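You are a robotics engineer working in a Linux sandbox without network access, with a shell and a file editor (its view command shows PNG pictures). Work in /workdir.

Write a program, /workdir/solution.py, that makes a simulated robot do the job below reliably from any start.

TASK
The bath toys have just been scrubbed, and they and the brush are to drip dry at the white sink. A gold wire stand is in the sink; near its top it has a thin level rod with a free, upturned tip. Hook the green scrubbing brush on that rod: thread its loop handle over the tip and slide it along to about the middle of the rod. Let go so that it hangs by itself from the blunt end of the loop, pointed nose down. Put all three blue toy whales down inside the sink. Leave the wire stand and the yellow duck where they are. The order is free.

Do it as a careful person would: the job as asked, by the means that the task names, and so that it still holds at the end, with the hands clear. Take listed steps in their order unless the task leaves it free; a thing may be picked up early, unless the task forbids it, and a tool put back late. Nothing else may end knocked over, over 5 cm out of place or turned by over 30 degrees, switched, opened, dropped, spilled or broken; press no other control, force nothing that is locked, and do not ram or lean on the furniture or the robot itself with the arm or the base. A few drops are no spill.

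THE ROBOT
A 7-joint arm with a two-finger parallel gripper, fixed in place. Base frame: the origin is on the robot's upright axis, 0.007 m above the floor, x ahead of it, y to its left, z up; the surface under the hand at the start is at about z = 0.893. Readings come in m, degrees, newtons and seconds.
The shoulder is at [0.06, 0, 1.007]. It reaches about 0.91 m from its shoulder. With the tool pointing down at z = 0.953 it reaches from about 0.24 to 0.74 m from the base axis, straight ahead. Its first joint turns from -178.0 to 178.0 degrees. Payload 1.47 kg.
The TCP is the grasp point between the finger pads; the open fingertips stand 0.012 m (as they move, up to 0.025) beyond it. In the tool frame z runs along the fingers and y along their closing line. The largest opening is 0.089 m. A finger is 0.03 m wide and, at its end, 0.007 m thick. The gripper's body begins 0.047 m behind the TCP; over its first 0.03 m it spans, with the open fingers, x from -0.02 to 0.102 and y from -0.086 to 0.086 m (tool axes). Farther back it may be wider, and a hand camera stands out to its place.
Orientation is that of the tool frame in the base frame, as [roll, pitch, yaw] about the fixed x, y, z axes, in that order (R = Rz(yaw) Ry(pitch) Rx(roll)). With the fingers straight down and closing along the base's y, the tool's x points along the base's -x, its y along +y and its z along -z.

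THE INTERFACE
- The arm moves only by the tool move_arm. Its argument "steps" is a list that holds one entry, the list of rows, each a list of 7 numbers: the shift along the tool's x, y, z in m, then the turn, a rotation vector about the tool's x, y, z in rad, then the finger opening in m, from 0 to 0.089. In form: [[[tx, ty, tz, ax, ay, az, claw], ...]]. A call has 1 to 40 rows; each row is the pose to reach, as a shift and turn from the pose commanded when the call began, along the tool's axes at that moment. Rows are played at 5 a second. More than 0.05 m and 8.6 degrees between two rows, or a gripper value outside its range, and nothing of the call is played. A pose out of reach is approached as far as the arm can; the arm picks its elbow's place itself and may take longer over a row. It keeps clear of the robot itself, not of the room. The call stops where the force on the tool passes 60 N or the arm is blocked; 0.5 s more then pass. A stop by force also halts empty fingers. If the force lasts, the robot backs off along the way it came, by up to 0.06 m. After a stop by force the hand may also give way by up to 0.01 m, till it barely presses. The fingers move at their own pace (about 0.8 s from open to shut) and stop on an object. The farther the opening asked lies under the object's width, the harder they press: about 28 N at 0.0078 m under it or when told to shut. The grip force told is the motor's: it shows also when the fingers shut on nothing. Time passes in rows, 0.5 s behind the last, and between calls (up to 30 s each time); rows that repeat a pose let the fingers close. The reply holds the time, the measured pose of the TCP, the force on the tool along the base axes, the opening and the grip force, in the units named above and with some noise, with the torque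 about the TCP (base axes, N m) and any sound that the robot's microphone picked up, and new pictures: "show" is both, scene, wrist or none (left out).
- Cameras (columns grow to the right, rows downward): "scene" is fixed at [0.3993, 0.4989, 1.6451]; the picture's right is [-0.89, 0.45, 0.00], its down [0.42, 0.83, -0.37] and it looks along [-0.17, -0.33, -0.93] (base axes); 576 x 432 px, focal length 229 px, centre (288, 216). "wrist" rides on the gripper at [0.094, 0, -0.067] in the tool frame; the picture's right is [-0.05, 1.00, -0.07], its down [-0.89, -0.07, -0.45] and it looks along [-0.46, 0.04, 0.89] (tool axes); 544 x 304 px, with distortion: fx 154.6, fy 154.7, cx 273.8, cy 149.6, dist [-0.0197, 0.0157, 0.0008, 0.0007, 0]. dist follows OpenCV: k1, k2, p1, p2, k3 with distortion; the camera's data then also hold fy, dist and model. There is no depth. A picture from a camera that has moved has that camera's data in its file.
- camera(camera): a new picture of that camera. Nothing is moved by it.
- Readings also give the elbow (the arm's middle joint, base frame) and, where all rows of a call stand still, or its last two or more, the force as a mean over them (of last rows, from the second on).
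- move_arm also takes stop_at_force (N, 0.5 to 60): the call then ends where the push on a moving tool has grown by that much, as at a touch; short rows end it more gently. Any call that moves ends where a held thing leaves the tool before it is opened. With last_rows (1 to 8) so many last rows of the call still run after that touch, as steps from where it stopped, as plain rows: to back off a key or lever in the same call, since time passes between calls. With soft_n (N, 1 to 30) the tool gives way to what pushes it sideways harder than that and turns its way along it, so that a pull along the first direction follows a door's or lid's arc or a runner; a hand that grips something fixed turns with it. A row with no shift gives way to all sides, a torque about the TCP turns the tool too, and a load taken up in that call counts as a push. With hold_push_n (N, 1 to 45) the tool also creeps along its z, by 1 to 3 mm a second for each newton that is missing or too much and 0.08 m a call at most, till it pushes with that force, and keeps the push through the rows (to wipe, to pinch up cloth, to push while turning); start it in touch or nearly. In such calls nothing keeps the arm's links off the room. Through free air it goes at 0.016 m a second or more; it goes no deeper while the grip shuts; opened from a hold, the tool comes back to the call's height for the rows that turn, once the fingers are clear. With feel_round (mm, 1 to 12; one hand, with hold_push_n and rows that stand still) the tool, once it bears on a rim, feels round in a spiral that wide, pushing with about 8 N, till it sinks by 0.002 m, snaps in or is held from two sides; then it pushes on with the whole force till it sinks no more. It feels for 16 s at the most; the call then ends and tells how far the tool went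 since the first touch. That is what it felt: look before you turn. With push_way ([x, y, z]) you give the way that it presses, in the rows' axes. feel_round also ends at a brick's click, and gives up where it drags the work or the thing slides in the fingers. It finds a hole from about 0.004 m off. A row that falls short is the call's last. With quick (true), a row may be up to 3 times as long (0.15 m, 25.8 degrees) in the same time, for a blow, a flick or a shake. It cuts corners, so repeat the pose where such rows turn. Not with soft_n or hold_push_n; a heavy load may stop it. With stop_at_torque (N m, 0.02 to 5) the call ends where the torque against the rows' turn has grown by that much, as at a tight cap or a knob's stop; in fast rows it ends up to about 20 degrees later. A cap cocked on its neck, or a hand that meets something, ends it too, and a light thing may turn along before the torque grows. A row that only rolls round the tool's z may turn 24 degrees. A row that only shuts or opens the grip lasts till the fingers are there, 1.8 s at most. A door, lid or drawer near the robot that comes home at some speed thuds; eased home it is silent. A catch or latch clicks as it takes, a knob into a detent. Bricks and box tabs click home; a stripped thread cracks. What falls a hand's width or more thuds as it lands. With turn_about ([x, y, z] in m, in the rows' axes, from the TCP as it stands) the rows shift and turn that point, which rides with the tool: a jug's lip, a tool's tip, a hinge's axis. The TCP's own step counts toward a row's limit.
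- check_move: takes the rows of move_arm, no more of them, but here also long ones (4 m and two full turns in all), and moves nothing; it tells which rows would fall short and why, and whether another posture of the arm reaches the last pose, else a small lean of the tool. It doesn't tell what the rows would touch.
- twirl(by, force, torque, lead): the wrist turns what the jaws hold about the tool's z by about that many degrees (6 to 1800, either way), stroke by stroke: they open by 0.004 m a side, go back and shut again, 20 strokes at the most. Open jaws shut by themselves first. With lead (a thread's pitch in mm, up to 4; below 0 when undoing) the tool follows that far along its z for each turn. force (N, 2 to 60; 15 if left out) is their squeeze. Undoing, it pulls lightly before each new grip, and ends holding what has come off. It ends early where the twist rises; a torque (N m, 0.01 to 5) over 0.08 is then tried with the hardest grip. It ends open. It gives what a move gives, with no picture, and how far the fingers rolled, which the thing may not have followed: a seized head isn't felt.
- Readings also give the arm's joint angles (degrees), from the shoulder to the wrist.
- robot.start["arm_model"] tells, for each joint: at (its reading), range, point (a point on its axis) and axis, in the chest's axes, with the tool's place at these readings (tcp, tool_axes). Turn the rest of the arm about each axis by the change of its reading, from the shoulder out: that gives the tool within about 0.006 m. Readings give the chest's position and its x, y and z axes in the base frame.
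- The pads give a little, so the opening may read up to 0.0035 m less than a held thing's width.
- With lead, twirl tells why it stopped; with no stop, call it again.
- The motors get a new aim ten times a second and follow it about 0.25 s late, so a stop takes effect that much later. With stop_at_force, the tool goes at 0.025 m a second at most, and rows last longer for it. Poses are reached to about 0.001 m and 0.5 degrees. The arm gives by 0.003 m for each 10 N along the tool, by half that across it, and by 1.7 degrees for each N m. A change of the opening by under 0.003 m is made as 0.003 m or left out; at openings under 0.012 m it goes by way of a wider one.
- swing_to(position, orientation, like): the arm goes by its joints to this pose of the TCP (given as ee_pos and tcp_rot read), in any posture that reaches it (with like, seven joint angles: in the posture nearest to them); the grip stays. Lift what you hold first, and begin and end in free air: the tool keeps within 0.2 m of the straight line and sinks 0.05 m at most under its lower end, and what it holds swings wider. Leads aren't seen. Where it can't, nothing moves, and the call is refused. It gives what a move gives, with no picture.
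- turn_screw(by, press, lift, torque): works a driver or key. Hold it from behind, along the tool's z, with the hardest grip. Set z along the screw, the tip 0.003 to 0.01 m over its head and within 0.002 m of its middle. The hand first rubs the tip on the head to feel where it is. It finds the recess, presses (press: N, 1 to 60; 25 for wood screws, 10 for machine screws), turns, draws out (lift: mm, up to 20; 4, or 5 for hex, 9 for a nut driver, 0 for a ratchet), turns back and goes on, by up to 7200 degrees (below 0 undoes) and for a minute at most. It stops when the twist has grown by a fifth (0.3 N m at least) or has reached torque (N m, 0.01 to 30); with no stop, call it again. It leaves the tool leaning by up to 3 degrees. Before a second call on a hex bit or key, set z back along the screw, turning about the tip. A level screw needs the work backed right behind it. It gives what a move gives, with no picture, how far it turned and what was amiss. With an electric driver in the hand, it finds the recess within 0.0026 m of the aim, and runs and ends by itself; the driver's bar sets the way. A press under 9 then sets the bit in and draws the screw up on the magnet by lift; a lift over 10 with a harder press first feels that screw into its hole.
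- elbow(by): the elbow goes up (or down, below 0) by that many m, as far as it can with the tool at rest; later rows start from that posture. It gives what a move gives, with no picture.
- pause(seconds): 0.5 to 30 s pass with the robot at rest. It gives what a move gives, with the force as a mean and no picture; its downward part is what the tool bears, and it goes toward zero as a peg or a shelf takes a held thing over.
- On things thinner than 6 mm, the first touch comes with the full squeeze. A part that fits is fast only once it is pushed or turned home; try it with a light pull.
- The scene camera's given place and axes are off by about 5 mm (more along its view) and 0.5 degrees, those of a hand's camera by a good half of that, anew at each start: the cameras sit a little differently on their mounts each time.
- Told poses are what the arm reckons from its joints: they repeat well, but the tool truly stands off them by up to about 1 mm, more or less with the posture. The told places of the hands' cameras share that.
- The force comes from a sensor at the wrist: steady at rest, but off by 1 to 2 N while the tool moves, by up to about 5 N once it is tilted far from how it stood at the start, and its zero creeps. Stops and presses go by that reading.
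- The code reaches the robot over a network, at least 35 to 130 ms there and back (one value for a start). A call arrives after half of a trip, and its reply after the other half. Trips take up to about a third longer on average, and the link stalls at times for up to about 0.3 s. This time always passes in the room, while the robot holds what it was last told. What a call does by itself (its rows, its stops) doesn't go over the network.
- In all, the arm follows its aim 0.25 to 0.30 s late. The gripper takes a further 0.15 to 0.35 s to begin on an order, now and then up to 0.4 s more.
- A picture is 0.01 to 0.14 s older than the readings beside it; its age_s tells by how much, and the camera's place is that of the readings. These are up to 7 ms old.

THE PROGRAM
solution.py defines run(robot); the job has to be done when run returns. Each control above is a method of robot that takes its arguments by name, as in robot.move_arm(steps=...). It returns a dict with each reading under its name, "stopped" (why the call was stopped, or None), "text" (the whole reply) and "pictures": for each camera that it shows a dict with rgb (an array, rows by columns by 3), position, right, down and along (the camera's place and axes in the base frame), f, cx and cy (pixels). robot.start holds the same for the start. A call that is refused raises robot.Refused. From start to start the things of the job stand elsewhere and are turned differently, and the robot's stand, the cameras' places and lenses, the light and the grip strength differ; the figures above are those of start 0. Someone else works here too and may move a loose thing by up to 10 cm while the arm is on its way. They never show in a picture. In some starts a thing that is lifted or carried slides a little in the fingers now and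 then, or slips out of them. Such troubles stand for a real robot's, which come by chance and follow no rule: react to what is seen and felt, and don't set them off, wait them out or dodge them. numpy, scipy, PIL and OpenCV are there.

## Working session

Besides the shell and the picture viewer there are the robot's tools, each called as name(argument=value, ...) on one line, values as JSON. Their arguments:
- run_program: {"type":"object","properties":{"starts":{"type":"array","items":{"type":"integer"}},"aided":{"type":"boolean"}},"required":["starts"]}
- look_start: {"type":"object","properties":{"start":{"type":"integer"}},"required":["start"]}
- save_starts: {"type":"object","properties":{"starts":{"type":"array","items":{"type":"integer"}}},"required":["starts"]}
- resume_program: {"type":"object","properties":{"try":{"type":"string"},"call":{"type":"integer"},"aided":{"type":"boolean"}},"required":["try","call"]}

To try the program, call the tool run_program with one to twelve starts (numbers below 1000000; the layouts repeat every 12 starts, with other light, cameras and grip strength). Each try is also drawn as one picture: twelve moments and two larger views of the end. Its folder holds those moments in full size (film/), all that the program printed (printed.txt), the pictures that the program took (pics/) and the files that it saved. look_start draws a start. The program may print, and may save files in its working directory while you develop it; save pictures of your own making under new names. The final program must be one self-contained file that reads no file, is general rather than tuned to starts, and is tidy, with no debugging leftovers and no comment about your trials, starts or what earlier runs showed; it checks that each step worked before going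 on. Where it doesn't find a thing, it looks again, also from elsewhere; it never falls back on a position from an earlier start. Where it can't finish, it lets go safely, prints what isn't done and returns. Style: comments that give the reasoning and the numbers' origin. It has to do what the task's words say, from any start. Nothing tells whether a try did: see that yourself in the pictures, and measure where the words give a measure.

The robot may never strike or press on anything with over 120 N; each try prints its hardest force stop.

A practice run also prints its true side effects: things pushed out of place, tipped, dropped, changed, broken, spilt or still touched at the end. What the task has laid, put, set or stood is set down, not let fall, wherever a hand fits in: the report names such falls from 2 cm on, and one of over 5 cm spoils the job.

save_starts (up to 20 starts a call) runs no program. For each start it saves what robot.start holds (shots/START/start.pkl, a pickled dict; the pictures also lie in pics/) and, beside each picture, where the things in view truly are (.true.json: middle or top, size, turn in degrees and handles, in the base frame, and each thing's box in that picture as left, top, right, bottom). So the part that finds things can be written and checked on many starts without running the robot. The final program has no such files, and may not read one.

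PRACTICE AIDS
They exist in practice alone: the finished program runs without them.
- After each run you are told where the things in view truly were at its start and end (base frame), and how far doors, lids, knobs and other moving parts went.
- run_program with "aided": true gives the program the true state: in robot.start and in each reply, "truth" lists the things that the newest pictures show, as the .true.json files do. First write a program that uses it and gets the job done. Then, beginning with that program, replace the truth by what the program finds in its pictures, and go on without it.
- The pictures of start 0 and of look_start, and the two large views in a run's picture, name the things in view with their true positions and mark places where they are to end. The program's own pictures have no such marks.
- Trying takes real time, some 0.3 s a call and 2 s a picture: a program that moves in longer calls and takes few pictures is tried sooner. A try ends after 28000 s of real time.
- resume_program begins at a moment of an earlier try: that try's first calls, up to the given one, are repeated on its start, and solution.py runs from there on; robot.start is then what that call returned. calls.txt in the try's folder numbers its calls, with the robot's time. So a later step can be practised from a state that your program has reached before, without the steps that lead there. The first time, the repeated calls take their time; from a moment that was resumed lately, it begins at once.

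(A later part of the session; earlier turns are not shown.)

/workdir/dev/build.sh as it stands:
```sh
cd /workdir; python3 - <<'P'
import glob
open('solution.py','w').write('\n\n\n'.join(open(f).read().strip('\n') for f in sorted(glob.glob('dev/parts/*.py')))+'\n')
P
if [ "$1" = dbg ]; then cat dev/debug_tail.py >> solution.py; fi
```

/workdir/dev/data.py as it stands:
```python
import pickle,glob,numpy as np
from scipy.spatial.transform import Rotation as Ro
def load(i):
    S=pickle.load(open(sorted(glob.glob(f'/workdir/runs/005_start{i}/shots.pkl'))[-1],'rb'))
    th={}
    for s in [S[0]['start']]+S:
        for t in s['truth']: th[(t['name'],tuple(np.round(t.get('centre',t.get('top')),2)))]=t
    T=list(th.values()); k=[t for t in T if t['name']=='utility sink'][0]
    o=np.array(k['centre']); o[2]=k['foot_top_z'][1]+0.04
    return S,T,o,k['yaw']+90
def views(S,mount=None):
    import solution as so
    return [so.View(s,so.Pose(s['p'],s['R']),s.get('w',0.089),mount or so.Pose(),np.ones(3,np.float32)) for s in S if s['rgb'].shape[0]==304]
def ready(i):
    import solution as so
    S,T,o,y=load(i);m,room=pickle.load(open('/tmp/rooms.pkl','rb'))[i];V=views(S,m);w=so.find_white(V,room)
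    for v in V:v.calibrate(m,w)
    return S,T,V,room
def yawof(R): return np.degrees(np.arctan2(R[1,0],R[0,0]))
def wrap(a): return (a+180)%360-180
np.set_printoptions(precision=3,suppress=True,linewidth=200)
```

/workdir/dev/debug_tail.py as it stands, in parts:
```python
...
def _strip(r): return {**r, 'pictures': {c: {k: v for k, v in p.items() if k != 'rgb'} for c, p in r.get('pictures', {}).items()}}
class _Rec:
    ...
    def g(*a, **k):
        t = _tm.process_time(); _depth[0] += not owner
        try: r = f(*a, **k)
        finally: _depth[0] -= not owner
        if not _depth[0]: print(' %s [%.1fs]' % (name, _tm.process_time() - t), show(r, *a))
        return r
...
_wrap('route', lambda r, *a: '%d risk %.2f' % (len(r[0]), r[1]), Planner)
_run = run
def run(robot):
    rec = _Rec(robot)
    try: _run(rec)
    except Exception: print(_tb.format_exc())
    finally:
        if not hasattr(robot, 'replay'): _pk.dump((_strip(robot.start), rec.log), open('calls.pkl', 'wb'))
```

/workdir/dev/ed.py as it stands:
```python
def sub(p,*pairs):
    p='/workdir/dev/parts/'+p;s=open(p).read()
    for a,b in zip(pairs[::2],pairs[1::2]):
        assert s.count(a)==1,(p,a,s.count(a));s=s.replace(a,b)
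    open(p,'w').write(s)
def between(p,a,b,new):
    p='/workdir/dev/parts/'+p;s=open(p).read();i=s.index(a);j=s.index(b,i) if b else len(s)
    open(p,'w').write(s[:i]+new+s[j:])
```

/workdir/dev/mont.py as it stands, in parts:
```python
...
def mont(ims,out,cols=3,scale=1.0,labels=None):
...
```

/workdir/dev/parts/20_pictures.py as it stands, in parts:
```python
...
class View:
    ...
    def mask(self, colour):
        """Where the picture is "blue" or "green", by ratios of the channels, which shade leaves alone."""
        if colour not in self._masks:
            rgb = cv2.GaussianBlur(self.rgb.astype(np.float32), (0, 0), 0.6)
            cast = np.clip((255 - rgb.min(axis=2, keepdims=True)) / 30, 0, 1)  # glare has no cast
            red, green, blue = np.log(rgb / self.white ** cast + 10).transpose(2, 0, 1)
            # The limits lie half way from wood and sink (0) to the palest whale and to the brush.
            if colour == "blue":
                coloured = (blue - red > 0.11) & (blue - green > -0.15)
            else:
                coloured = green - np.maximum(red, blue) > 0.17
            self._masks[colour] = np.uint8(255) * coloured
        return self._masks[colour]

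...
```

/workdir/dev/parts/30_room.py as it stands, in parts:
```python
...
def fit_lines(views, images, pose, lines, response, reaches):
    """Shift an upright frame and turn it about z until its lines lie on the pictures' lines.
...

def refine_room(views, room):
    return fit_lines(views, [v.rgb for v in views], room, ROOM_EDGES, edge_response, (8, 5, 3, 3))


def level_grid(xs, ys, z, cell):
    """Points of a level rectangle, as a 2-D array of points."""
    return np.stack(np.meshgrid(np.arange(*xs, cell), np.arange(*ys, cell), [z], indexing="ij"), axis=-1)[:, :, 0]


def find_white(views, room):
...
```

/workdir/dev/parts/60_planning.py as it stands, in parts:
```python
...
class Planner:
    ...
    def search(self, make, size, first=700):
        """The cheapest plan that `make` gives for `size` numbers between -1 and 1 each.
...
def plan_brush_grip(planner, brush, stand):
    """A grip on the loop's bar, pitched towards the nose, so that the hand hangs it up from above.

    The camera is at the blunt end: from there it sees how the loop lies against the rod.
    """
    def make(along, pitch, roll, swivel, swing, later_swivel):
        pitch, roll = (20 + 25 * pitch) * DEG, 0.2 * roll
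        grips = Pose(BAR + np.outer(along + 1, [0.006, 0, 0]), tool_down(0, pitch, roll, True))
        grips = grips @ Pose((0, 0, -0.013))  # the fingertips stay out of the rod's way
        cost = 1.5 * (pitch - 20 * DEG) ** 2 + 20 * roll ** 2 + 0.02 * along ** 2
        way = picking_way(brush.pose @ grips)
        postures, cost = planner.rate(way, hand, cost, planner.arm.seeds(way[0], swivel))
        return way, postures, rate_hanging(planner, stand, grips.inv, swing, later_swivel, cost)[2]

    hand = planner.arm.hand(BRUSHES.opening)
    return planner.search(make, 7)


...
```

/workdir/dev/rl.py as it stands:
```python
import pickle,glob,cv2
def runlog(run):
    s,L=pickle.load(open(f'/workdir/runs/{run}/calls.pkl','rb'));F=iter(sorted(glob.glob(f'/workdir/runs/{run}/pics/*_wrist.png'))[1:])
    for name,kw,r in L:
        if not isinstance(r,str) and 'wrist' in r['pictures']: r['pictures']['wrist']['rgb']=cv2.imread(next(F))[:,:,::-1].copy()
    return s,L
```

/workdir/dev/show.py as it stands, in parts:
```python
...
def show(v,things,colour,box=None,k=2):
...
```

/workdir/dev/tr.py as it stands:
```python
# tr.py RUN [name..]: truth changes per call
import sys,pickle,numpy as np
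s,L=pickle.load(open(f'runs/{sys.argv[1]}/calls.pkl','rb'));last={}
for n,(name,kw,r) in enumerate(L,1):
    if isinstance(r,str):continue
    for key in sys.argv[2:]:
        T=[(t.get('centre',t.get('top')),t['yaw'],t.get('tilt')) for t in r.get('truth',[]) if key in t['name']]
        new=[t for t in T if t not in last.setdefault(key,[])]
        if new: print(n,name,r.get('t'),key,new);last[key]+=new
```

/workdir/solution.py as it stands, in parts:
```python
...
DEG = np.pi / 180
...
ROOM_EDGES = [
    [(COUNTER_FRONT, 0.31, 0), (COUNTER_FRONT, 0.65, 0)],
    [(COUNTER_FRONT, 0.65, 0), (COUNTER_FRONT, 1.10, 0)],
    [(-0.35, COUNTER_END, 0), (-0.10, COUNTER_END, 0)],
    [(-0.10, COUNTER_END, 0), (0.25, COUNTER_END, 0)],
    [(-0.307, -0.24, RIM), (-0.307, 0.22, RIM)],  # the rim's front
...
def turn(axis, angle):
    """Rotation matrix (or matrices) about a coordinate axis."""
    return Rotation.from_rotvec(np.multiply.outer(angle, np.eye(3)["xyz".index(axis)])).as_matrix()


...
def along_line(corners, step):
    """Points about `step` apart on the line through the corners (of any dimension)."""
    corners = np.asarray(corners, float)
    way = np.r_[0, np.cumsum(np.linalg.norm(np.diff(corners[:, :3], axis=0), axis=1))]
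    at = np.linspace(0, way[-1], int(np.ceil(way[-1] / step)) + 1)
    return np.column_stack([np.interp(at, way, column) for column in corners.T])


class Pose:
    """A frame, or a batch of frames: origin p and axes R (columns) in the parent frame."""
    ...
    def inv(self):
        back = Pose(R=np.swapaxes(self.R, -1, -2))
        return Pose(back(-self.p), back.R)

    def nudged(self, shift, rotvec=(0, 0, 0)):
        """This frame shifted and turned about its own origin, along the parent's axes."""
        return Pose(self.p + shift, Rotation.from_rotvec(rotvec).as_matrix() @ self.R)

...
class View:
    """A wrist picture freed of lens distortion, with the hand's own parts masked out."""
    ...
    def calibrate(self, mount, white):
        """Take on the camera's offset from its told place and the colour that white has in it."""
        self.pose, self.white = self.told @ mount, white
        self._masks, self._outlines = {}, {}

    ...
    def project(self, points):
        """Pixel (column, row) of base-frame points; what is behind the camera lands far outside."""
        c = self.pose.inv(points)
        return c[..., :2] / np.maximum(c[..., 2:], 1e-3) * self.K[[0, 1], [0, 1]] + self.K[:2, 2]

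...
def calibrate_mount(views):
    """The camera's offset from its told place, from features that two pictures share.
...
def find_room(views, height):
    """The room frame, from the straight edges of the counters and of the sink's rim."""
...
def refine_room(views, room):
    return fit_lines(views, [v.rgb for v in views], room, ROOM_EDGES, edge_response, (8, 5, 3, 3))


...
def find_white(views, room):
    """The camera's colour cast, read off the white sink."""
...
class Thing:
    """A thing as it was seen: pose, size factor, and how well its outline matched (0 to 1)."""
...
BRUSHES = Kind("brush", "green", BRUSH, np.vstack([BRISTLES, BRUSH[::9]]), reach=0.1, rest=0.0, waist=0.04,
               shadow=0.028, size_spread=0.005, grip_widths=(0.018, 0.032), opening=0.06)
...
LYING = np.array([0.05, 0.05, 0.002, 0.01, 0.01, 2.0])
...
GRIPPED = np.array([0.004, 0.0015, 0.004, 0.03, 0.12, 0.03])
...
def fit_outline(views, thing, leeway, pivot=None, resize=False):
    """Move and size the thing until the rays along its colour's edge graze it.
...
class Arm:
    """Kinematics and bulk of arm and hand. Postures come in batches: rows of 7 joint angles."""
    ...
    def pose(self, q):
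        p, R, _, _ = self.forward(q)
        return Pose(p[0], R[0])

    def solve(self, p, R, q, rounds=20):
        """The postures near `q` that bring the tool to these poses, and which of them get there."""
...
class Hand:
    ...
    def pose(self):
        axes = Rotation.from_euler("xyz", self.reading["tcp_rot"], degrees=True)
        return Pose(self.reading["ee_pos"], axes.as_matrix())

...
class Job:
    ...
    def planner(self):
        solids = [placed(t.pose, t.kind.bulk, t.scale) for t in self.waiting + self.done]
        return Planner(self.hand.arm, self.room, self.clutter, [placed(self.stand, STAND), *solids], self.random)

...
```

```bash
cd /workdir && python3 - <<'E'
import sys;sys.path.insert(0,'dev');from ed import *
sub('60_planning.py','return planner.search(make, 7)','return planner.search(make, 6)')
p='dev/debug_tail.py';s=open(p).read()
s=s[:s.index('_run = run')]+'''_run = run
def run(robot):
    import contextlib, io
    rec = _Rec(robot); out = io.StringIO()
    try:
        with contextlib.redirect_stdout(out): _run(rec)
    except Exception: print('CRASH', _tb.format_exc()[-400:], file=out)
    finally:
        print('\\n'.join(l for l in out.getvalue().split('\\n') if not l.startswith(' ')))
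        open('log.txt', 'w').write(out.getvalue())
        if not hasattr(robot, 'replay'): _pk.dump((_strip(robot.start), rec.log), open('calls.pkl', 'wb'))
'''
open(p,'w').write(s)
E
cat >> dev/rl.py <<'E'
def runviews(run,first=0,last=9999,mount=None,white=None):
    """{call number: View}"""
    import solution as so,numpy as np
    s,L=runlog(run);V={};rd=dict(s)
    for n,(name,kw,r) in enumerate(L,1):
        if isinstance(r,str):continue
        rd.update(r)
        if name=='camera' and first<=n<=last:
            V[n]=so.View(r['pictures']['wrist'],so.Pose(rd['ee_pos'],so.Rotation.from_euler('xyz',rd['tcp_rot'],degrees=True).as_matrix()),rd['gripper_width'],mount or so.Pose(),np.ones(3,np.float32) if white is None else white);V[n].truth=r.get('truth',[]);V[n].width=rd['gripper_width']
    return s,V
def trueroom(s):
    import solution as so
    k=[t for t in s['truth'] if t['name']=='utility sink'][0]
    return so.Pose((*k['centre'][:2],k['foot_top_z'][1]+0.04),so.turn('z',(k['yaw']+90)*so.DEG))
def calibrated(run):
    import solution as so
    s,V=runviews(run);S=list(V.values())[1:18];m=so.calibrate_mount(S);room=so.find_room(S,0.9);w=so.find_white(S,room)
    for v in V.values():v.calibrate(m,w)
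    return s,V,S,so.refine_room(S,room)[0]
E
cat > dev/smoke.py <<'E'
# replay a run's calls as long as they agree, then go on with ideal kinematics and stubbed close-up vision
import sys,os;sys.path[:0]=['/workdir/dev','/workdir'];os.chdir('/tmp')
import solution as so,numpy as np;from rl import *
class R:
    replay=True
    class Refused(Exception):pass
    def __init__(s,run): s.start,s.L=runlog(run);s.n=0;s.r=dict(s.start);s.arm=so.Arm(s.start,so.Pose());s.live=False
    def rec(s,name,kw):
        if not s.live and s.n<len(s.L) and s.L[s.n][0]==name:
            k=s.L[s.n][1];same=name=='camera' or (np.allclose(k['position'],kw['position'],atol=0.04) if name=='swing_to' else np.allclose(k['steps'][0][-1],kw['steps'][0][-1],atol=0.02))
            if same:
                s.n+=1;r=s.L[s.n-1][2]
                if isinstance(r,str):raise s.Refused(r)
                s.r.update(r)
                if name=='camera':s.pic=r['pictures']
                return r
        if not s.live:
            print('LIVE from',s.n);s.live=True
            so.fit_outline=lambda v,t,*a,**k:so.Thing(t.kind,t.pose,t.scale,.9);so.refine_stand=lambda v,st,*a:(st,.9);so.Job.take_stock=lambda *a:None
    def at(s,q,**k):
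        t=s.arm.pose(q);s.r.update({'ee_pos':t.p,'tcp_rot':so.Rotation.from_matrix(t.R).as_euler('xyz',degrees=True),'joint angles':np.degrees(q),'stopped':None,**k});return dict(s.r)
    def camera(s,**kw): return s.rec('camera',kw) or {**s.r,'pictures':s.pic}
    def pause(s,**kw): return s.rec('pause',kw) or dict(s.r)
    def swing_to(s,**kw): return s.rec('swing_to',kw) or s.at(np.radians(kw['like']))
    def move_arm(s,**kw):
        r=s.rec('move_arm',kw)
        if r:return r
        rows=np.array(kw['steps'][0]);d=np.diff(np.vstack([np.zeros(7),rows]),axis=0)
        assert len(rows)<=40 and np.linalg.norm(d[:,:3],axis=1).max()<.05 and np.linalg.norm(d[:,3:6],axis=1).max()<.15 and 0<=rows[:,6].min() and rows[:,6].max()<=.089
        q=np.radians(s.r['joint angles']);t=s.arm.pose(q)
        for row in rows: g=t@so.Pose().nudged(row[:3],row[3:6]);q=s.arm.solve(g.p,g.R,q)[0][0]
        return s.at(q,gripper_width=rows[-1,6] or 0.03,stopped='the force on the tool changed' if 0<np.linalg.norm(d[0,:3])<.0016 and len(rows)>5 else None)
so.run(R(sys.argv[1]))
E
sh dev/build.sh dbg; time python3 dev/smoke.py 010_start1; grep plan_ /tmp/log.txt
cat > /tmp/t.py <<'E'
import sys;sys.path[:0]=['dev','.']
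from solution import *;from rl import *;from mont import mont;from show import show
s,V,S,room=calibrated('010_start6');T=trueroom(s);print(T.p,room.p);refine_room(S,T)
ims=[]
for v in S[1],S[6],S[7],S[13]:
    im=cv2.resize(v.rgb[:,:,::-1],None,fx=1.7,fy=1.7,interpolation=cv2.INTER_CUBIC)
    for P,c in((T,(0,200,0)),(room,(0,0,255))):
        for e in ROOM_EDGES:
            for p in v.project(P(along_line(e,0.03))):
                if np.abs(p).max()<2000:cv2.circle(im,tuple(((p+.5)*1.7).astype(int)),1,c,-1)
    ims.append(im)
s,V,S,room=calibrated('010_start1');b=Thing(BRUSHES,Pose((0.601,0.104,0.902),turn('z',93*DEG)))
for v in S[7],S[12]: ims.append(show(v,[b],'green',(120,60,308,172),3))
mont(ims,'v/m.png',2)
E
python3 /tmp/t.py
```

```text
Traceback (most recent call last):
  File "/workdir/dev/smoke.py", line 33, in <module>
    so.run(R(sys.argv[1]))
           ~^^^^^^^^^^^^^
  File "/workdir/dev/smoke.py", line 7, in __init__
    def __init__(s,run): s.start,s.L=runlog(run);s.n=0;s.r=dict(s.start);s.arm=so.Arm(s.start,so.Pose());s.live=False
                                     ~~~~~~^^^^^
  File "/workdir/dev/rl.py", line 3, in runlog
    s,L=pickle.load(open(f'/workdir/runs/{run}/calls.pkl','rb'));F=iter(sorted(glob.glob(f'/workdir/runs/{run}/pics/*_wrist.png'))[1:])
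                    ~~~~^^^^^^^^^^^^^^^^^^^^^^^^^^^^^^^^^^^^^^^
FileNotFoundError: [Errno 2] No such file or directory: '/workdir/runs/010_start1/calls.pkl'

real	0m0.522s
user	0m0.624s
sys	0m0.064s
grep: /tmp/log.txt: No such file or directory
Traceback (most recent call last):
  File "/tmp/t.py", line 3, in <module>
    s,V,S,room=calibrated('010_start6');T=trueroom(s);print(T.p,room.p);refine_room(S,T)
               ~~~~~~~~~~^^^^^^^^^^^^^^
  File "/workdir/dev/rl.py", line 23, in calibrated
    s,V=runviews(run);S=list(V.values())[1:18];m=so.calibrate_mount(S);room=so.find_room(S,0.9);w=so.find_white(S,room)
        ~~~~~~~~^^^^^
  File "/workdir/dev/rl.py", line 10, in runviews
    s,L=runlog(run);V={};rd=dict(s)
        ~~~~~~^^^^^
  File "/workdir/dev/rl.py", line 3, in runlog
    s,L=pickle.load(open(f'/workdir/runs/{run}/calls.pkl','rb'));F=iter(sorted(glob.glob(f'/workdir/runs/{run}/pics/*_wrist.png'))[1:])
                    ~~~~^^^^^^^^^^^^^^^^^^^^^^^^^^^^^^^^^^^^^^^
FileNotFoundError: [Errno 2] No such file or directory: '/workdir/runs/010_start6/calls.pkl'
```

View /workdir/v/m.png

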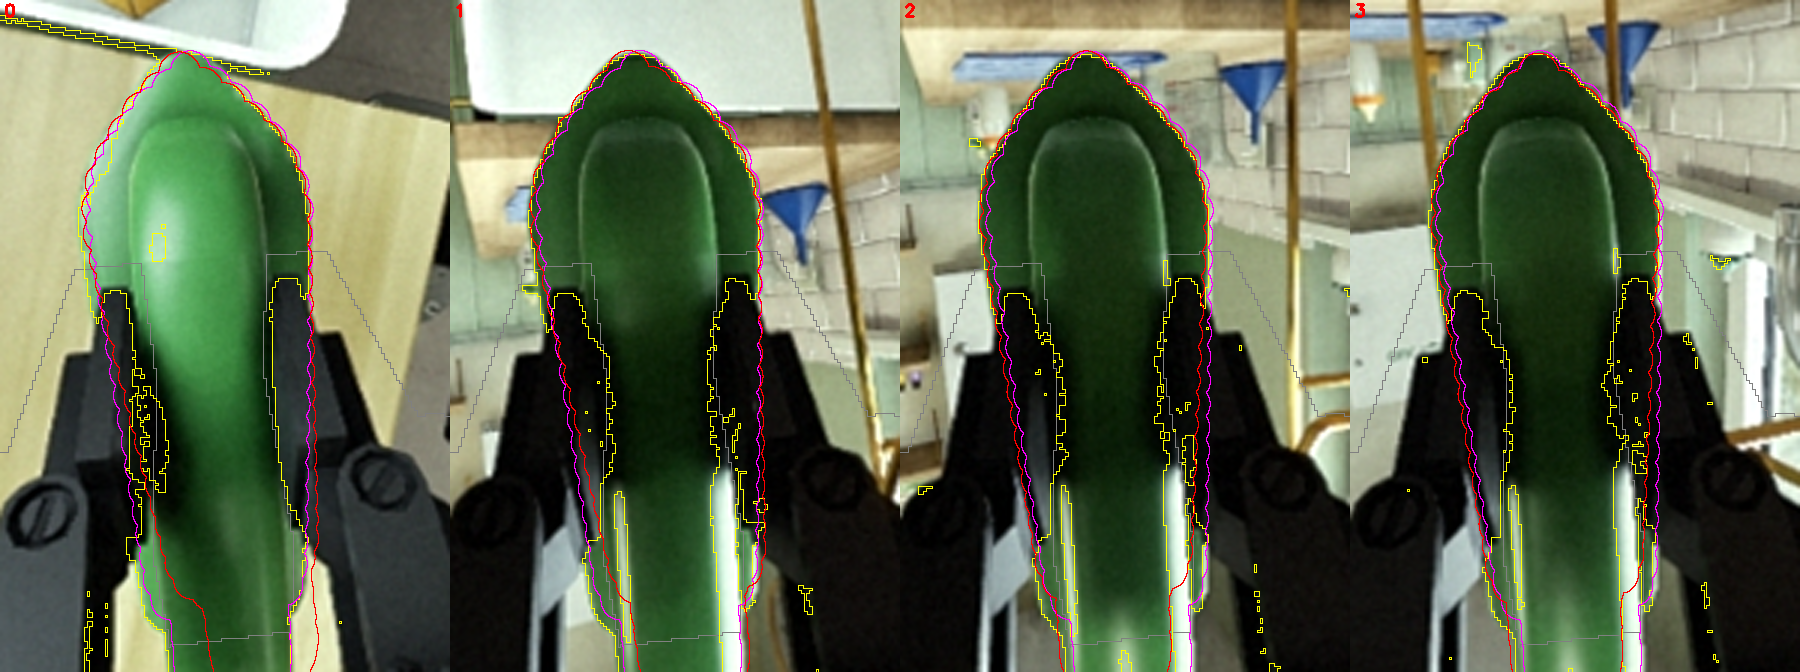

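```bash
cd /workdir && ls -la runs/010_start1; tail -8 runs/010_start1/solution.py
```

```text
total 1452
drwxr-xr-x  4 agent agent    4096 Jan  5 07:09 .
drwxr-xr-x 26 agent agent    4096 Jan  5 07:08 ..
-rw-r--r--  1 agent agent     649 Jan  1  1970 calls.txt
drwxr-xr-x  2 agent agent    4096 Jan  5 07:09 film
-rw-r--r--  1 agent agent 1385993 Jan  1  1970 film.png
drwxr-xr-x  2 agent agent    4096 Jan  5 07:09 pics
-rw-r--r--  1 agent agent    3930 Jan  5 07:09 printed.txt
-rw-r--r--  1 agent agent   69762 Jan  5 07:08 solution.py
_wrap('route', lambda r, *a: '%d risk %.2f' % (len(r[0]), r[1]), Planner)
_run = run
def run(robot):
    rec = _Rec(robot)
    try: _run(rec)
    except Exception: print(_tb.format_exc())
    finally:
        if not hasattr(robot, 'replay'): _pk.dump((_strip(robot.start), rec.log), open('calls.pkl', 'wb'))
```

```bash
cd /workdir && sed -i "s/if not hasattr(robot, 'replay'): //" dev/debug_tail.py
sh dev/build.sh; python3 dev/t_plan.py 0 3 7| grep brush; sh dev/build.sh dbg
```

```text
brush 0.04 0.02 [ 35 -37 -18 150   9  56 112] arm 204(#20) hand 101 fing 63 [ 13 -25   5 139 -51  87 116] arm 195(#20) hand 52 fing 22 1.0s   route 2 0.00 0.2s
brush 0.04 0.03 [ 26 -11  -5 127 -21  65 -77] arm 207(#20) hand 102 fing 64 [ -5 -53  12 160 -51  66  95] arm 37(#2) hand 55 fing 24 2.3s   route 2 0.02 2.3s
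brush 0.04 0.03 [ 69   5   0 108 -20  71 -77] arm 206(#20) hand 103 fing 64 [ 56 -20   5 133 -53  88 117] arm 188(#20) hand 53 fing 22 1.1s   route 2 0.01 0.1s
```

run_program(starts=[6,1], aided=true)

```text
start 6: the program ran to its end; ended at 290 s after 212 calls; force stops 0; side effects: none; picture: runs/011_start6/film.png
truly, at the start (base frame, m): scrubbing brush middle [0.426, 0.064, 0.951], turned -75.0 degrees; roll stand arm top [0.536, -0.178, 1.094], turned -76.0 degrees; toy whale middle [0.564, 0.324, 0.935], turned -116.0 degrees; utility sink middle [0.683, -0.313, 0.439], turned -90.0 degrees; toy whale middle [0.601, 0.21, 0.935], turned -123.0 degrees; toy whale middle [0.6, 0.127, 0.935], turned -177.0 degrees
truly, at the end (base frame, m): scrubbing brush middle [0.537, -0.171, 1.039], turned 103.0 degrees; roll stand arm top [0.536, -0.178, 1.094], turned -76.0 degrees; toy whale middle [0.497, -0.477, 0.585], turned 114.0 degrees; utility sink middle [0.683, -0.313, 0.439], turned -90.0 degrees; toy whale middle [0.575, -0.348, 0.585], turned -143.0 degrees; toy whale middle [0.564, -0.429, 0.585], turned 86.0 degrees; tap spout middle [0.846, -0.311, 1.139], turned to 0.0 degrees (shut 0.0, open 60.0)
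truly, parts that move: tap spout turns from 0 (shut) to 60 (open) degrees: 0 at the start, 0 to 0 on the way, 0 at the end; hot tap turns from 0 (shut) to 85 (open) degrees: 0 at the start, 0 to 0 on the way, 0 at the end; cold tap turns from 0 (shut) to 85 (open) degrees: -0 at the start, -0 to -0 on the way, -0 at the end; second counter drawer slides from 0 (shut) to 390 (open) mm: 0 at the start, 0 to 0 on the way, 0 at the end
Looking again: the whale is not seen where it was set down.
Not done

start 1: the program ran to its end; ended at 312 s after 217 calls; force stops 0; side effects: none; picture: runs/011_start1/film.png
truly, at the start (base frame, m): scrubbing brush middle [0.601, 0.104, 0.944], turned 93.0 degrees; roll stand arm top [0.542, -0.164, 1.086], turned -71.0 degrees; toy whale middle [0.511, 0.395, 0.928], turned 117.0 degrees; utility sink middle [0.693, -0.304, 0.432], turned -87.0 degrees; toy whale middle [0.531, 0.242, 0.928], turned 12.0 degrees; toy whale middle [0.575, 0.54, 0.928], turned 95.0 degrees; travel wash bottle flip lid middle [0.364, 0.171, 1.07], turned to -0.0 degrees (shut 0.0, open 150.0)
truly, at the end (base frame, m): scrubbing brush middle [0.542, -0.159, 1.032], turned 108.0 degrees; roll stand arm top [0.542, -0.164, 1.086], turned -71.0 degrees; toy whale middle [0.533, -0.431, 0.578], turned -44.0 degrees; utility sink middle [0.693, -0.304, 0.432], turned -87.0 degrees; toy whale middle [0.615, -0.405, 0.578], turned 6.0 degrees; toy whale middle [0.53, -0.35, 0.578], turned 146.0 degrees; tap spout middle [0.855, -0.296, 1.132], turned to 0.0 degrees (shut 0.0, open 60.0)
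truly, parts that move: travel wash bottle flip lid turns from 0 (shut) to 150 (open) degrees: -0 at the start, -0 to -0 on the way, -0 at the end; tap spout turns from 0 (shut) to 60 (open) degrees: 0 at the start, 0 to 0 on the way, 0 at the end; hand soap pump slides from 0 (shut) to 12 (open) mm: -0 at the start, -0 to -0 on the way, -0 at the end; hot tap turns from 0 (shut) to 85 (open) degrees: 0 at the start, 0 to 0 on the way, 0 at the end; cold tap turns from 0 (shut) to 85 (open) degrees: -0 at the start, -0 to -0 on the way, -0 at the end; second counter drawer slides from 0 (shut) to 390 (open) mm: 0 at the start, 0 to 0 on the way, 0 at the end
Not done
```

```bash
cd /workdir && for r in 6 1; do grep -E "brush|stand" runs/011_start$r/log.txt | sed -n '6,19p' | cut -c1-150; tail -16 runs/011_start$r/log.txt | head -8; done; sed -i 's/010_/011_/' /tmp/t.py; python3 /tmp/t.py
```

```text
 fit_outline [0.0s] brush [0.422 0.053 0.902] rpy[  0   0 -76] s1.00 m0.83 d[ 8.9 -7.2  0.5] a[-0.  -0.1 -1.1]
 fit_outline [0.0s] brush [0.423 0.052 0.902] rpy[  0   0 -77] s1.00 m0.81 d[1.6 1.  0. ] a[ 0. -0. -1.]
 fit_outline [0.0s] brush [0.427 0.054 0.903] rpy[  0   0 -74] s1.00 m0.92 d[-1.   4.1  1.2] a[-0.   0.   2.9]
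 fit_outline [0.0s] brush [0.427 0.056 0.904] rpy[  0   0 -73] s1.00 m0.91 d[-2.5  0.3  1.2] a[ 0.1 -0.1  1.1]
 fit_outline [0.0s] brush [ 0.427 -0.248  1.07 ] rpy[ -3  83 101] s1.00 m0.86 d[-11.8  -0.4   2.8] a[-0.5  7.  -0.1]
 refine_stand [0.0s] [ 0.538 -0.179  1.089] yaw 13.7 share 0.93
 fit_outline [0.0s] brush [ 0.428 -0.248  1.07 ] rpy[ -2  83 103] s1.00 m0.86 d[-12.1  -0.6   2.9] a[-0.6  7.4  0. ]
 refine_stand [0.0s] [ 0.538 -0.179  1.089] yaw 13.7 share 0.95
 fit_outline [0.0s] brush [ 0.488 -0.234  1.078] rpy[-6 86 96] s1.00 m0.81 d[-18.7   2.1   5.1] a[ 1.6 10.1 -0.8]
 refine_stand [0.0s] [ 0.539 -0.179  1.087] yaw 13.7 share 0.90
 fit_outline [0.0s] brush [ 0.55  -0.219  1.071] rpy[ -1  84 104] s1.00 m0.84 d[-12.9  -1.7   3.1] a[-1.4  8.2 -0.1]
 refine_stand [0.0s] [ 0.534 -0.178  1.095] yaw 15.2 share 0.37
 fit_outline [0.0s] brush [ 0.548 -0.209  1.023] rpy[ -1  67 103] s1.00 m0.92 d[-1.2 -1.6  4. ] a[-0.2 -9.2 -0.5]
 refine_stand [0.1s] [ 0.538 -0.178  1.091] yaw 13.6 share 0.74
   #211 t290 swing p[ 0.533 -0.427  1.27 ] q[-40  10  -2  70   1  63   0] F[-0.6, 0.0, 0.5] w0.0889 dq [ 2  0 -2  0  1  1  0] 
 refine_stand [0.1s] [ 0.538 -0.178  1.091] yaw 13.8 share 0.71
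 find_hanging [0.1s] brush [ 0.002 -0.036 -0.07 ] rpy[ 0 67 90] s1.00 m0.85
 find_things [0.3s] 
     whale [ 0.506 -0.474  0.57 ] rpy[   0    0 -156] s1.08 m0.71
     whale [ 0.575 -0.429  0.57 ] rpy[   0    0 -177] s1.13 m0.70
     whale [ 0.575 -0.342  0.57 ] rpy[  0   0 -56] s1.13 m0.67
 find_things [0.5s] 
 fit_outline [0.0s] brush [0.601 0.108 0.899] rpy[ 0  0 93] s1.00 m0.93 d[ 0.8 -2.4  0.7] a[-0.1  0.1  0.6]
 fit_outline [0.0s] brush [0.602 0.106 0.899] rpy[ 0  0 93] s1.00 m0.93 d[-1.3 -0.3  0.8] a[-0.   0.   0.2]
 fit_outline [0.0s] brush [0.601 0.108 0.899] rpy[ 0  0 93] s1.00 m0.90 d[ 1.5  0.2 -0.5] a[-0.1  0.1  0.4]
 fit_outline [0.0s] brush [0.601 0.109 0.899] rpy[ 0  0 95] s1.00 m0.84 d[1.7 0.5 0.4] a[0.3 0.1 1.3]
 fit_outline [0.0s] brush [ 0.438 -0.248  1.056] rpy[  2  80 111] s1.00 m0.87 d[-8.3  1.  -1.1] a[0.4 3.6 0.2]
 refine_stand [0.0s] [ 0.545 -0.167  1.078] yaw 19.0 share 0.92
 fit_outline [0.0s] brush [ 0.438 -0.25   1.055] rpy[  4  81 112] s1.00 m0.89 d[-7.4  1.8 -2.6] a[1.2 5.1 0.4]
 refine_stand [0.0s] [ 0.545 -0.167  1.078] yaw 18.9 share 0.92
 fit_outline [0.0s] brush [ 0.502 -0.228  1.058] rpy[  1  81 110] s1.00 m0.86 d[-9.7  1.1 -2.7] a[0.7 5.6 0.1]
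 refine_stand [0.0s] [ 0.542 -0.165  1.083] yaw 19.0 share 0.89
 fit_outline [0.0s] brush [ 0.558 -0.21   1.058] rpy[  1  81 109] s1.00 m0.88 d[-9.5  0.9 -2.9] a[0.6 5.3 0.1]
 refine_stand [0.0s] [ 0.538 -0.165  1.086] yaw 19.9 share 0.53
 fit_outline [0.0s] brush [ 0.556 -0.195  1.018] rpy[ -2  70 107] s1.00 m0.90 d[ 3.4 -2.3  0.4] a[-0.2 -6.2 -0.5]
 refine_stand [0.1s] [ 0.543 -0.164  1.082] yaw 18.9 share 0.66
 find_hanging [0.1s] brush [ 0.002 -0.035 -0.071] rpy[-2 65 88] s1.00 m0.85
 find_things [0.3s] 
     whale [ 0.615 -0.41   0.568] rpy[ 0  0 92] s1.13 m0.75
     whale [ 0.535 -0.343  0.568] rpy[   0    0 -121] s1.11 m0.66
     whale [ 0.529 -0.434  0.568] rpy[ 0  0 43] s1.10 m0.64
 find_things [0.6s] 
     whale [0.807 0.165 0.918] rpy[   0    0 -168] s1.03 m0.59
     whale [0.715 0.163 0.918] rpy[  0   0 129] s1.08 m0.58
 refine_room [0.2s] [ 0.683 -0.32   0.9  ] yaw 0.5 share 0.66
[ 0.683 -0.313  0.909] [ 0.683 -0.32   0.9  ]
 refine_room [0.1s] [ 0.684 -0.313  0.907] yaw 0.5 share 0.87
 refine_room [0.1s] [ 0.693 -0.305  0.898] yaw 3.0 share 0.88
```

View /workdir/v/m.png

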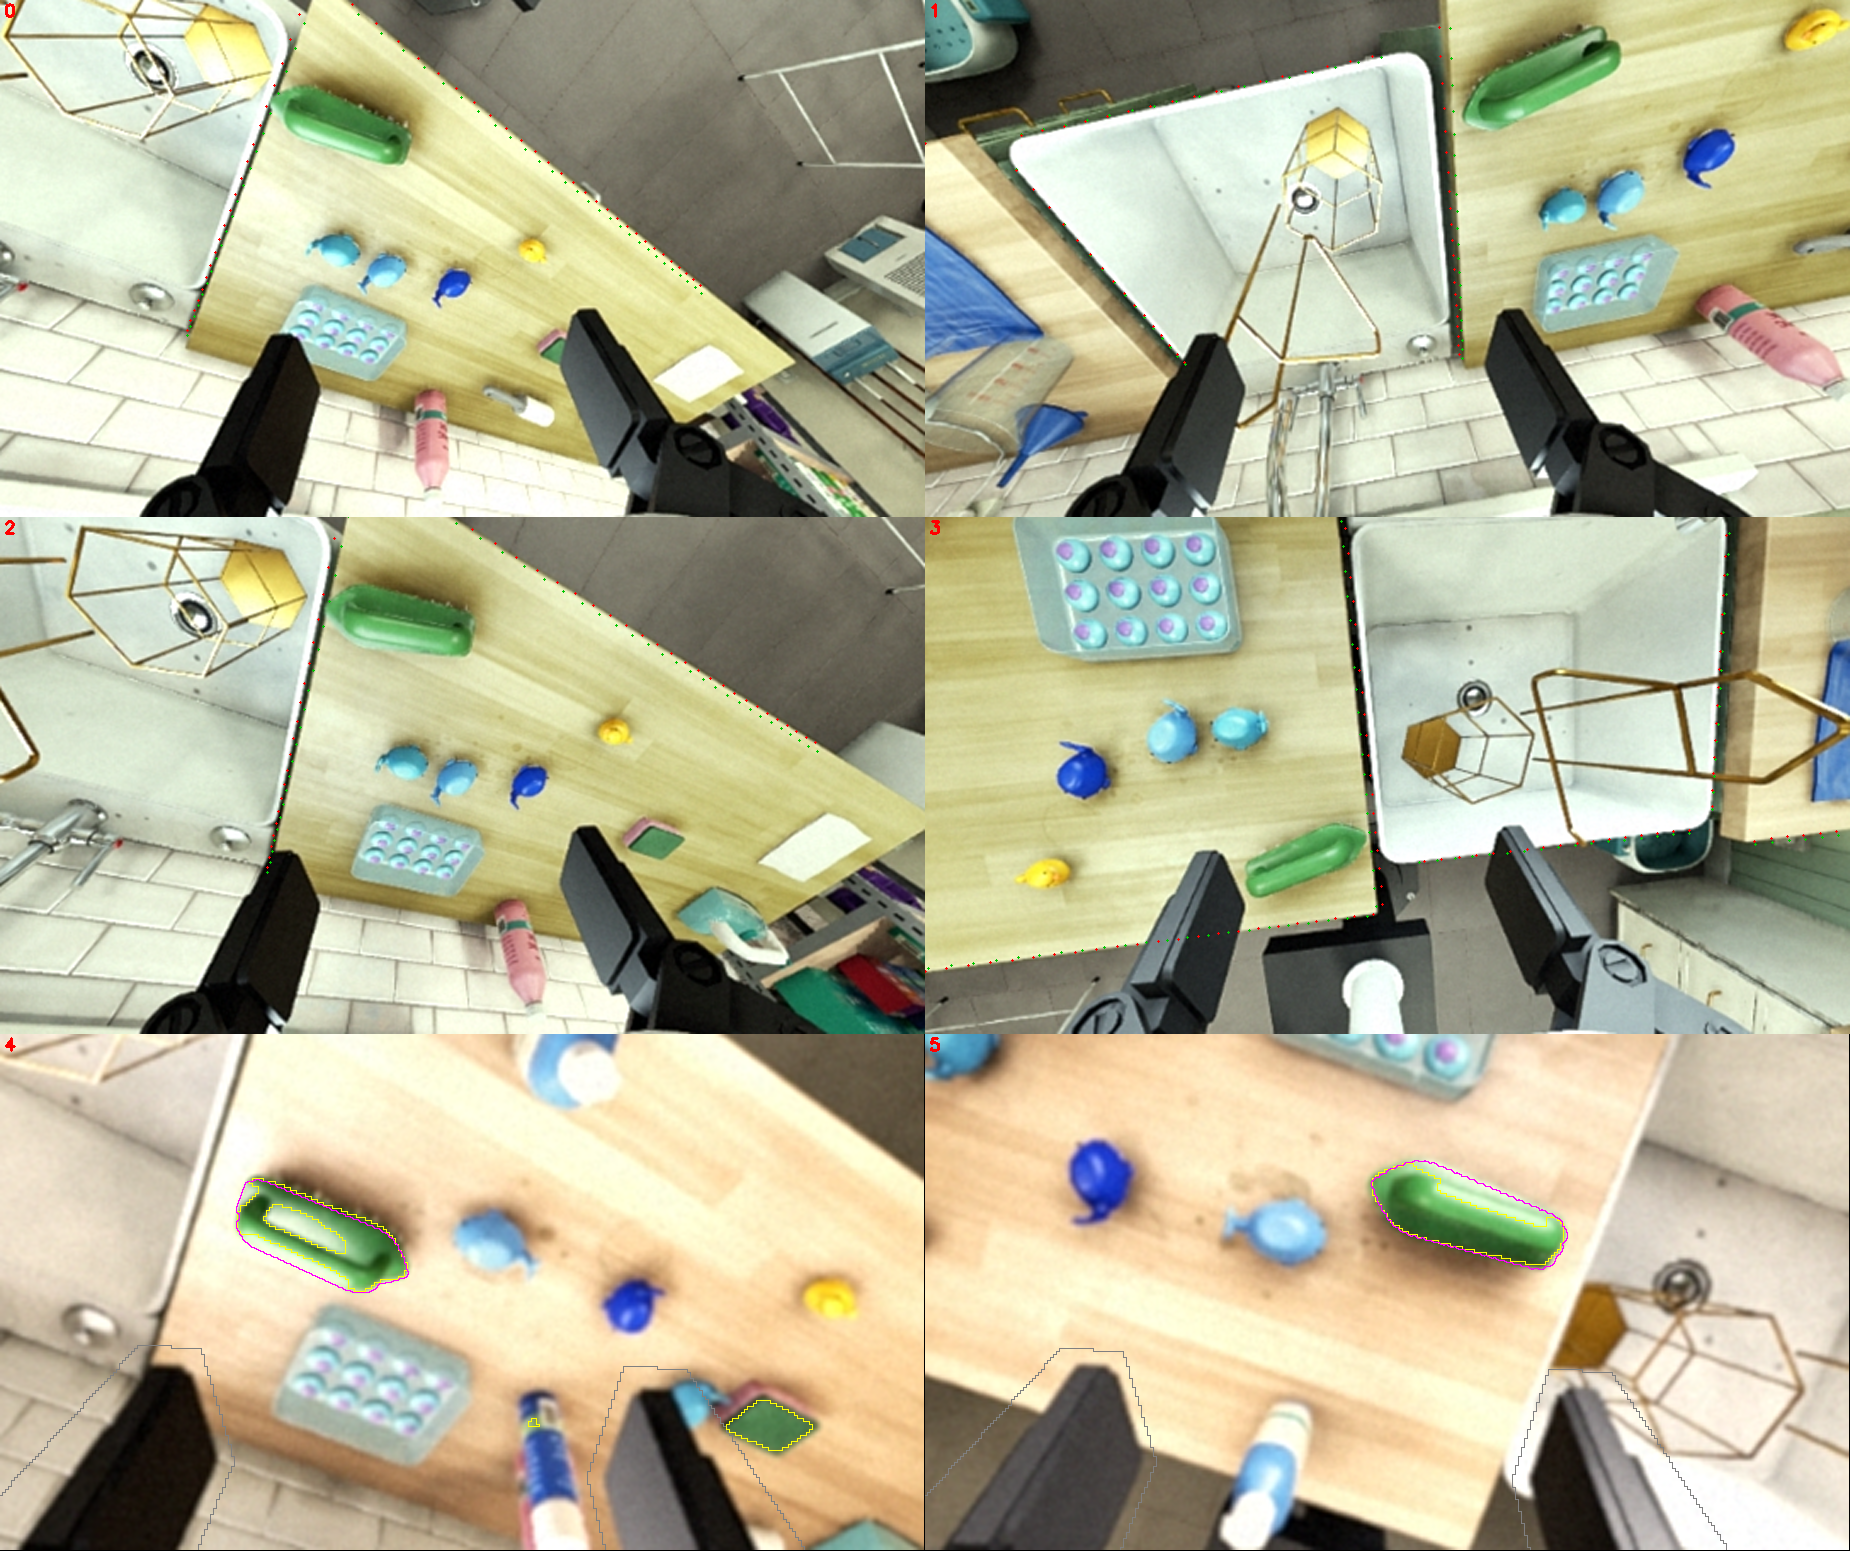

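```bash
cd /workdir && python3 - <<'E'
import sys;sys.path.insert(0,'dev');from ed import *
between('30_room.py','def refine_room','def level_grid','''def refine_room(views, room):
    """The best of several fits, as the rim's and the counter's edges run close beside each other."""
    guesses = [room @ Pose((0, y, z)) for y in (-0.012, 0, 0.012) for z in (-0.012, 0, 0.012)]
    fits = [fit_lines(views, [v.rgb for v in views], guess, ROOM_EDGES, edge_response, reaches)
            for guess, reaches in [(room, (8, 5, 3, 3))] + [(guess, (4, 3, 2)) for guess in guesses]]
    return max(fits, key=lambda fit: fit[1])


''')
sub('20_pictures.py','''                coloured = green - np.maximum(red, blue) > 0.17
''','''                coloured = green - np.maximum(red, blue) > np.interp(rgb[..., 1], (150, 210), (0.17, 0.06))
''','''to the palest whale and to the brush.
''','''to the palest whale and to the brush,
            # which is paler where it gleams.
''')
E
sh dev/build.sh; python3 dev/tr.py 011_start6 brush | head -8;python3 dev/tr.py 011_start1 brush | head -8; cat > /tmp/t.py <<'E'
import sys;sys.path[:0]=['dev','.']
from solution import *;from rl import *;from mont import mont;from show import show
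np.set_printoptions(precision=3,suppress=True)
ims=[]
for run in ('011_start6','011_start1'):
    s,V,S,room=calibrated(run);print(trueroom(s).p,room.p,refine_room(S[:4],find_room(S[:4],.9))[0].p);N=[n for n in V if V[n].width<0.065][:9]
    def tb(v):
        t=[t for t in v.truth if 'brush' in t['name']][0];return Thing(BRUSHES,Pose(np.array(t['centre'])-[0,0,.042],turn('z',t['yaw']*DEG)))
    held=V[N[3]].tool.inv@tb(V[N[3]]).pose
    for k in (0,3,4,6):
        v=V[N[k]];t=tb(v) if k<4 else Thing(BRUSHES,v.tool@held)
        f=fit_outline([v],t,LYING) if k<4 else fit_outline([v],t,GRIPPED,v.tool@Pose((0,0,.013)))
        d=t.pose.inv@f.pose;print(N[k],(d((-.03,0,.05))-(-.03,0,.05))*1000,Rotation.from_matrix(d.R).as_rotvec(degrees=True),f.match)
        ims.append(show(v,[t,f],'green',(160,0,230,304),2))
mont(ims,'v/m.png',4)
E
python3 /tmp/t.py
```

```text
1 camera None brush [([0.426, 0.064, 0.951], -75.0, 0)]
47 move_arm 57.7 brush [([0.425, 0.063, 0.951], -74.0, 0)]
48 move_arm 59.3 brush [([0.421, 0.073, 1.026], -74.0, 0)]
49 swing_to 62.6 brush [([0.465, -0.152, 1.237], 172.0, 62)]
50 swing_to 64.2 brush [([0.428, -0.252, 1.197], 103.0, 76)]
51 swing_to 65.4 brush [([0.416, -0.205, 1.079], 104.0, 76)]
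55 move_arm 70.3 brush [([0.479, -0.191, 1.08], 104.0, 76)]
57 move_arm 73.4 brush [([0.538, -0.176, 1.079], 105.0, 76)]
1 camera None brush [([0.601, 0.104, 0.944], 93.0, 0)]
48 move_arm 63.9 brush [([0.602, 0.104, 0.944], 93.0, 1)]
49 move_arm 65.7 brush [([0.601, 0.094, 1.019], 93.0, 1)]
50 swing_to 68.1 brush [([0.444, -0.158, 1.298], 59.0, 49)]
51 swing_to 69.3 brush [([0.433, -0.264, 1.195], 65.0, 62)]
52 swing_to 71.0 brush [([0.424, -0.205, 1.062], 108.0, 76)]
53 camera None brush [([0.424, -0.204, 1.063], 108.0, 76)]
54 move_arm 71.9 brush [([0.424, -0.205, 1.063], 108.0, 76)]
[ 0.683 -0.313  0.909] [ 0.684 -0.313  0.906] [ 0.683 -0.313  0.909]
40 [-0.463 -0.671  0.349] [-0.054 -0.002  0.474] 0.970899470899471
46 [-4.74  -1.182 -0.767] [-0.433  0.067 -0.29 ] 0.9198473282442748
52 [-1.78  -0.996  0.276] [-0.282  4.     0.709] 0.9840637450199203
56 [-1.734 -1.081  0.433] [-0.196  4.986  0.816] 0.9802371541501976
[ 0.693 -0.304  0.902] [ 0.693 -0.305  0.898] [ 0.692 -0.306  0.9  ]
41 [-0.067 -0.57   0.207] [-0.068  0.074 -0.17 ] 0.9593495934959348
47 [ 0.555 -0.735 -1.117] [-0.022  0.082 -0.272] 0.9400630914826498
53 [-2.042 -0.577 -0.566] [-0.063  2.808  0.629] 0.9051094890510949
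57 [-2.786 -0.674 -1.549] [-0.081  5.599  0.683] 0.8884892086330937
```

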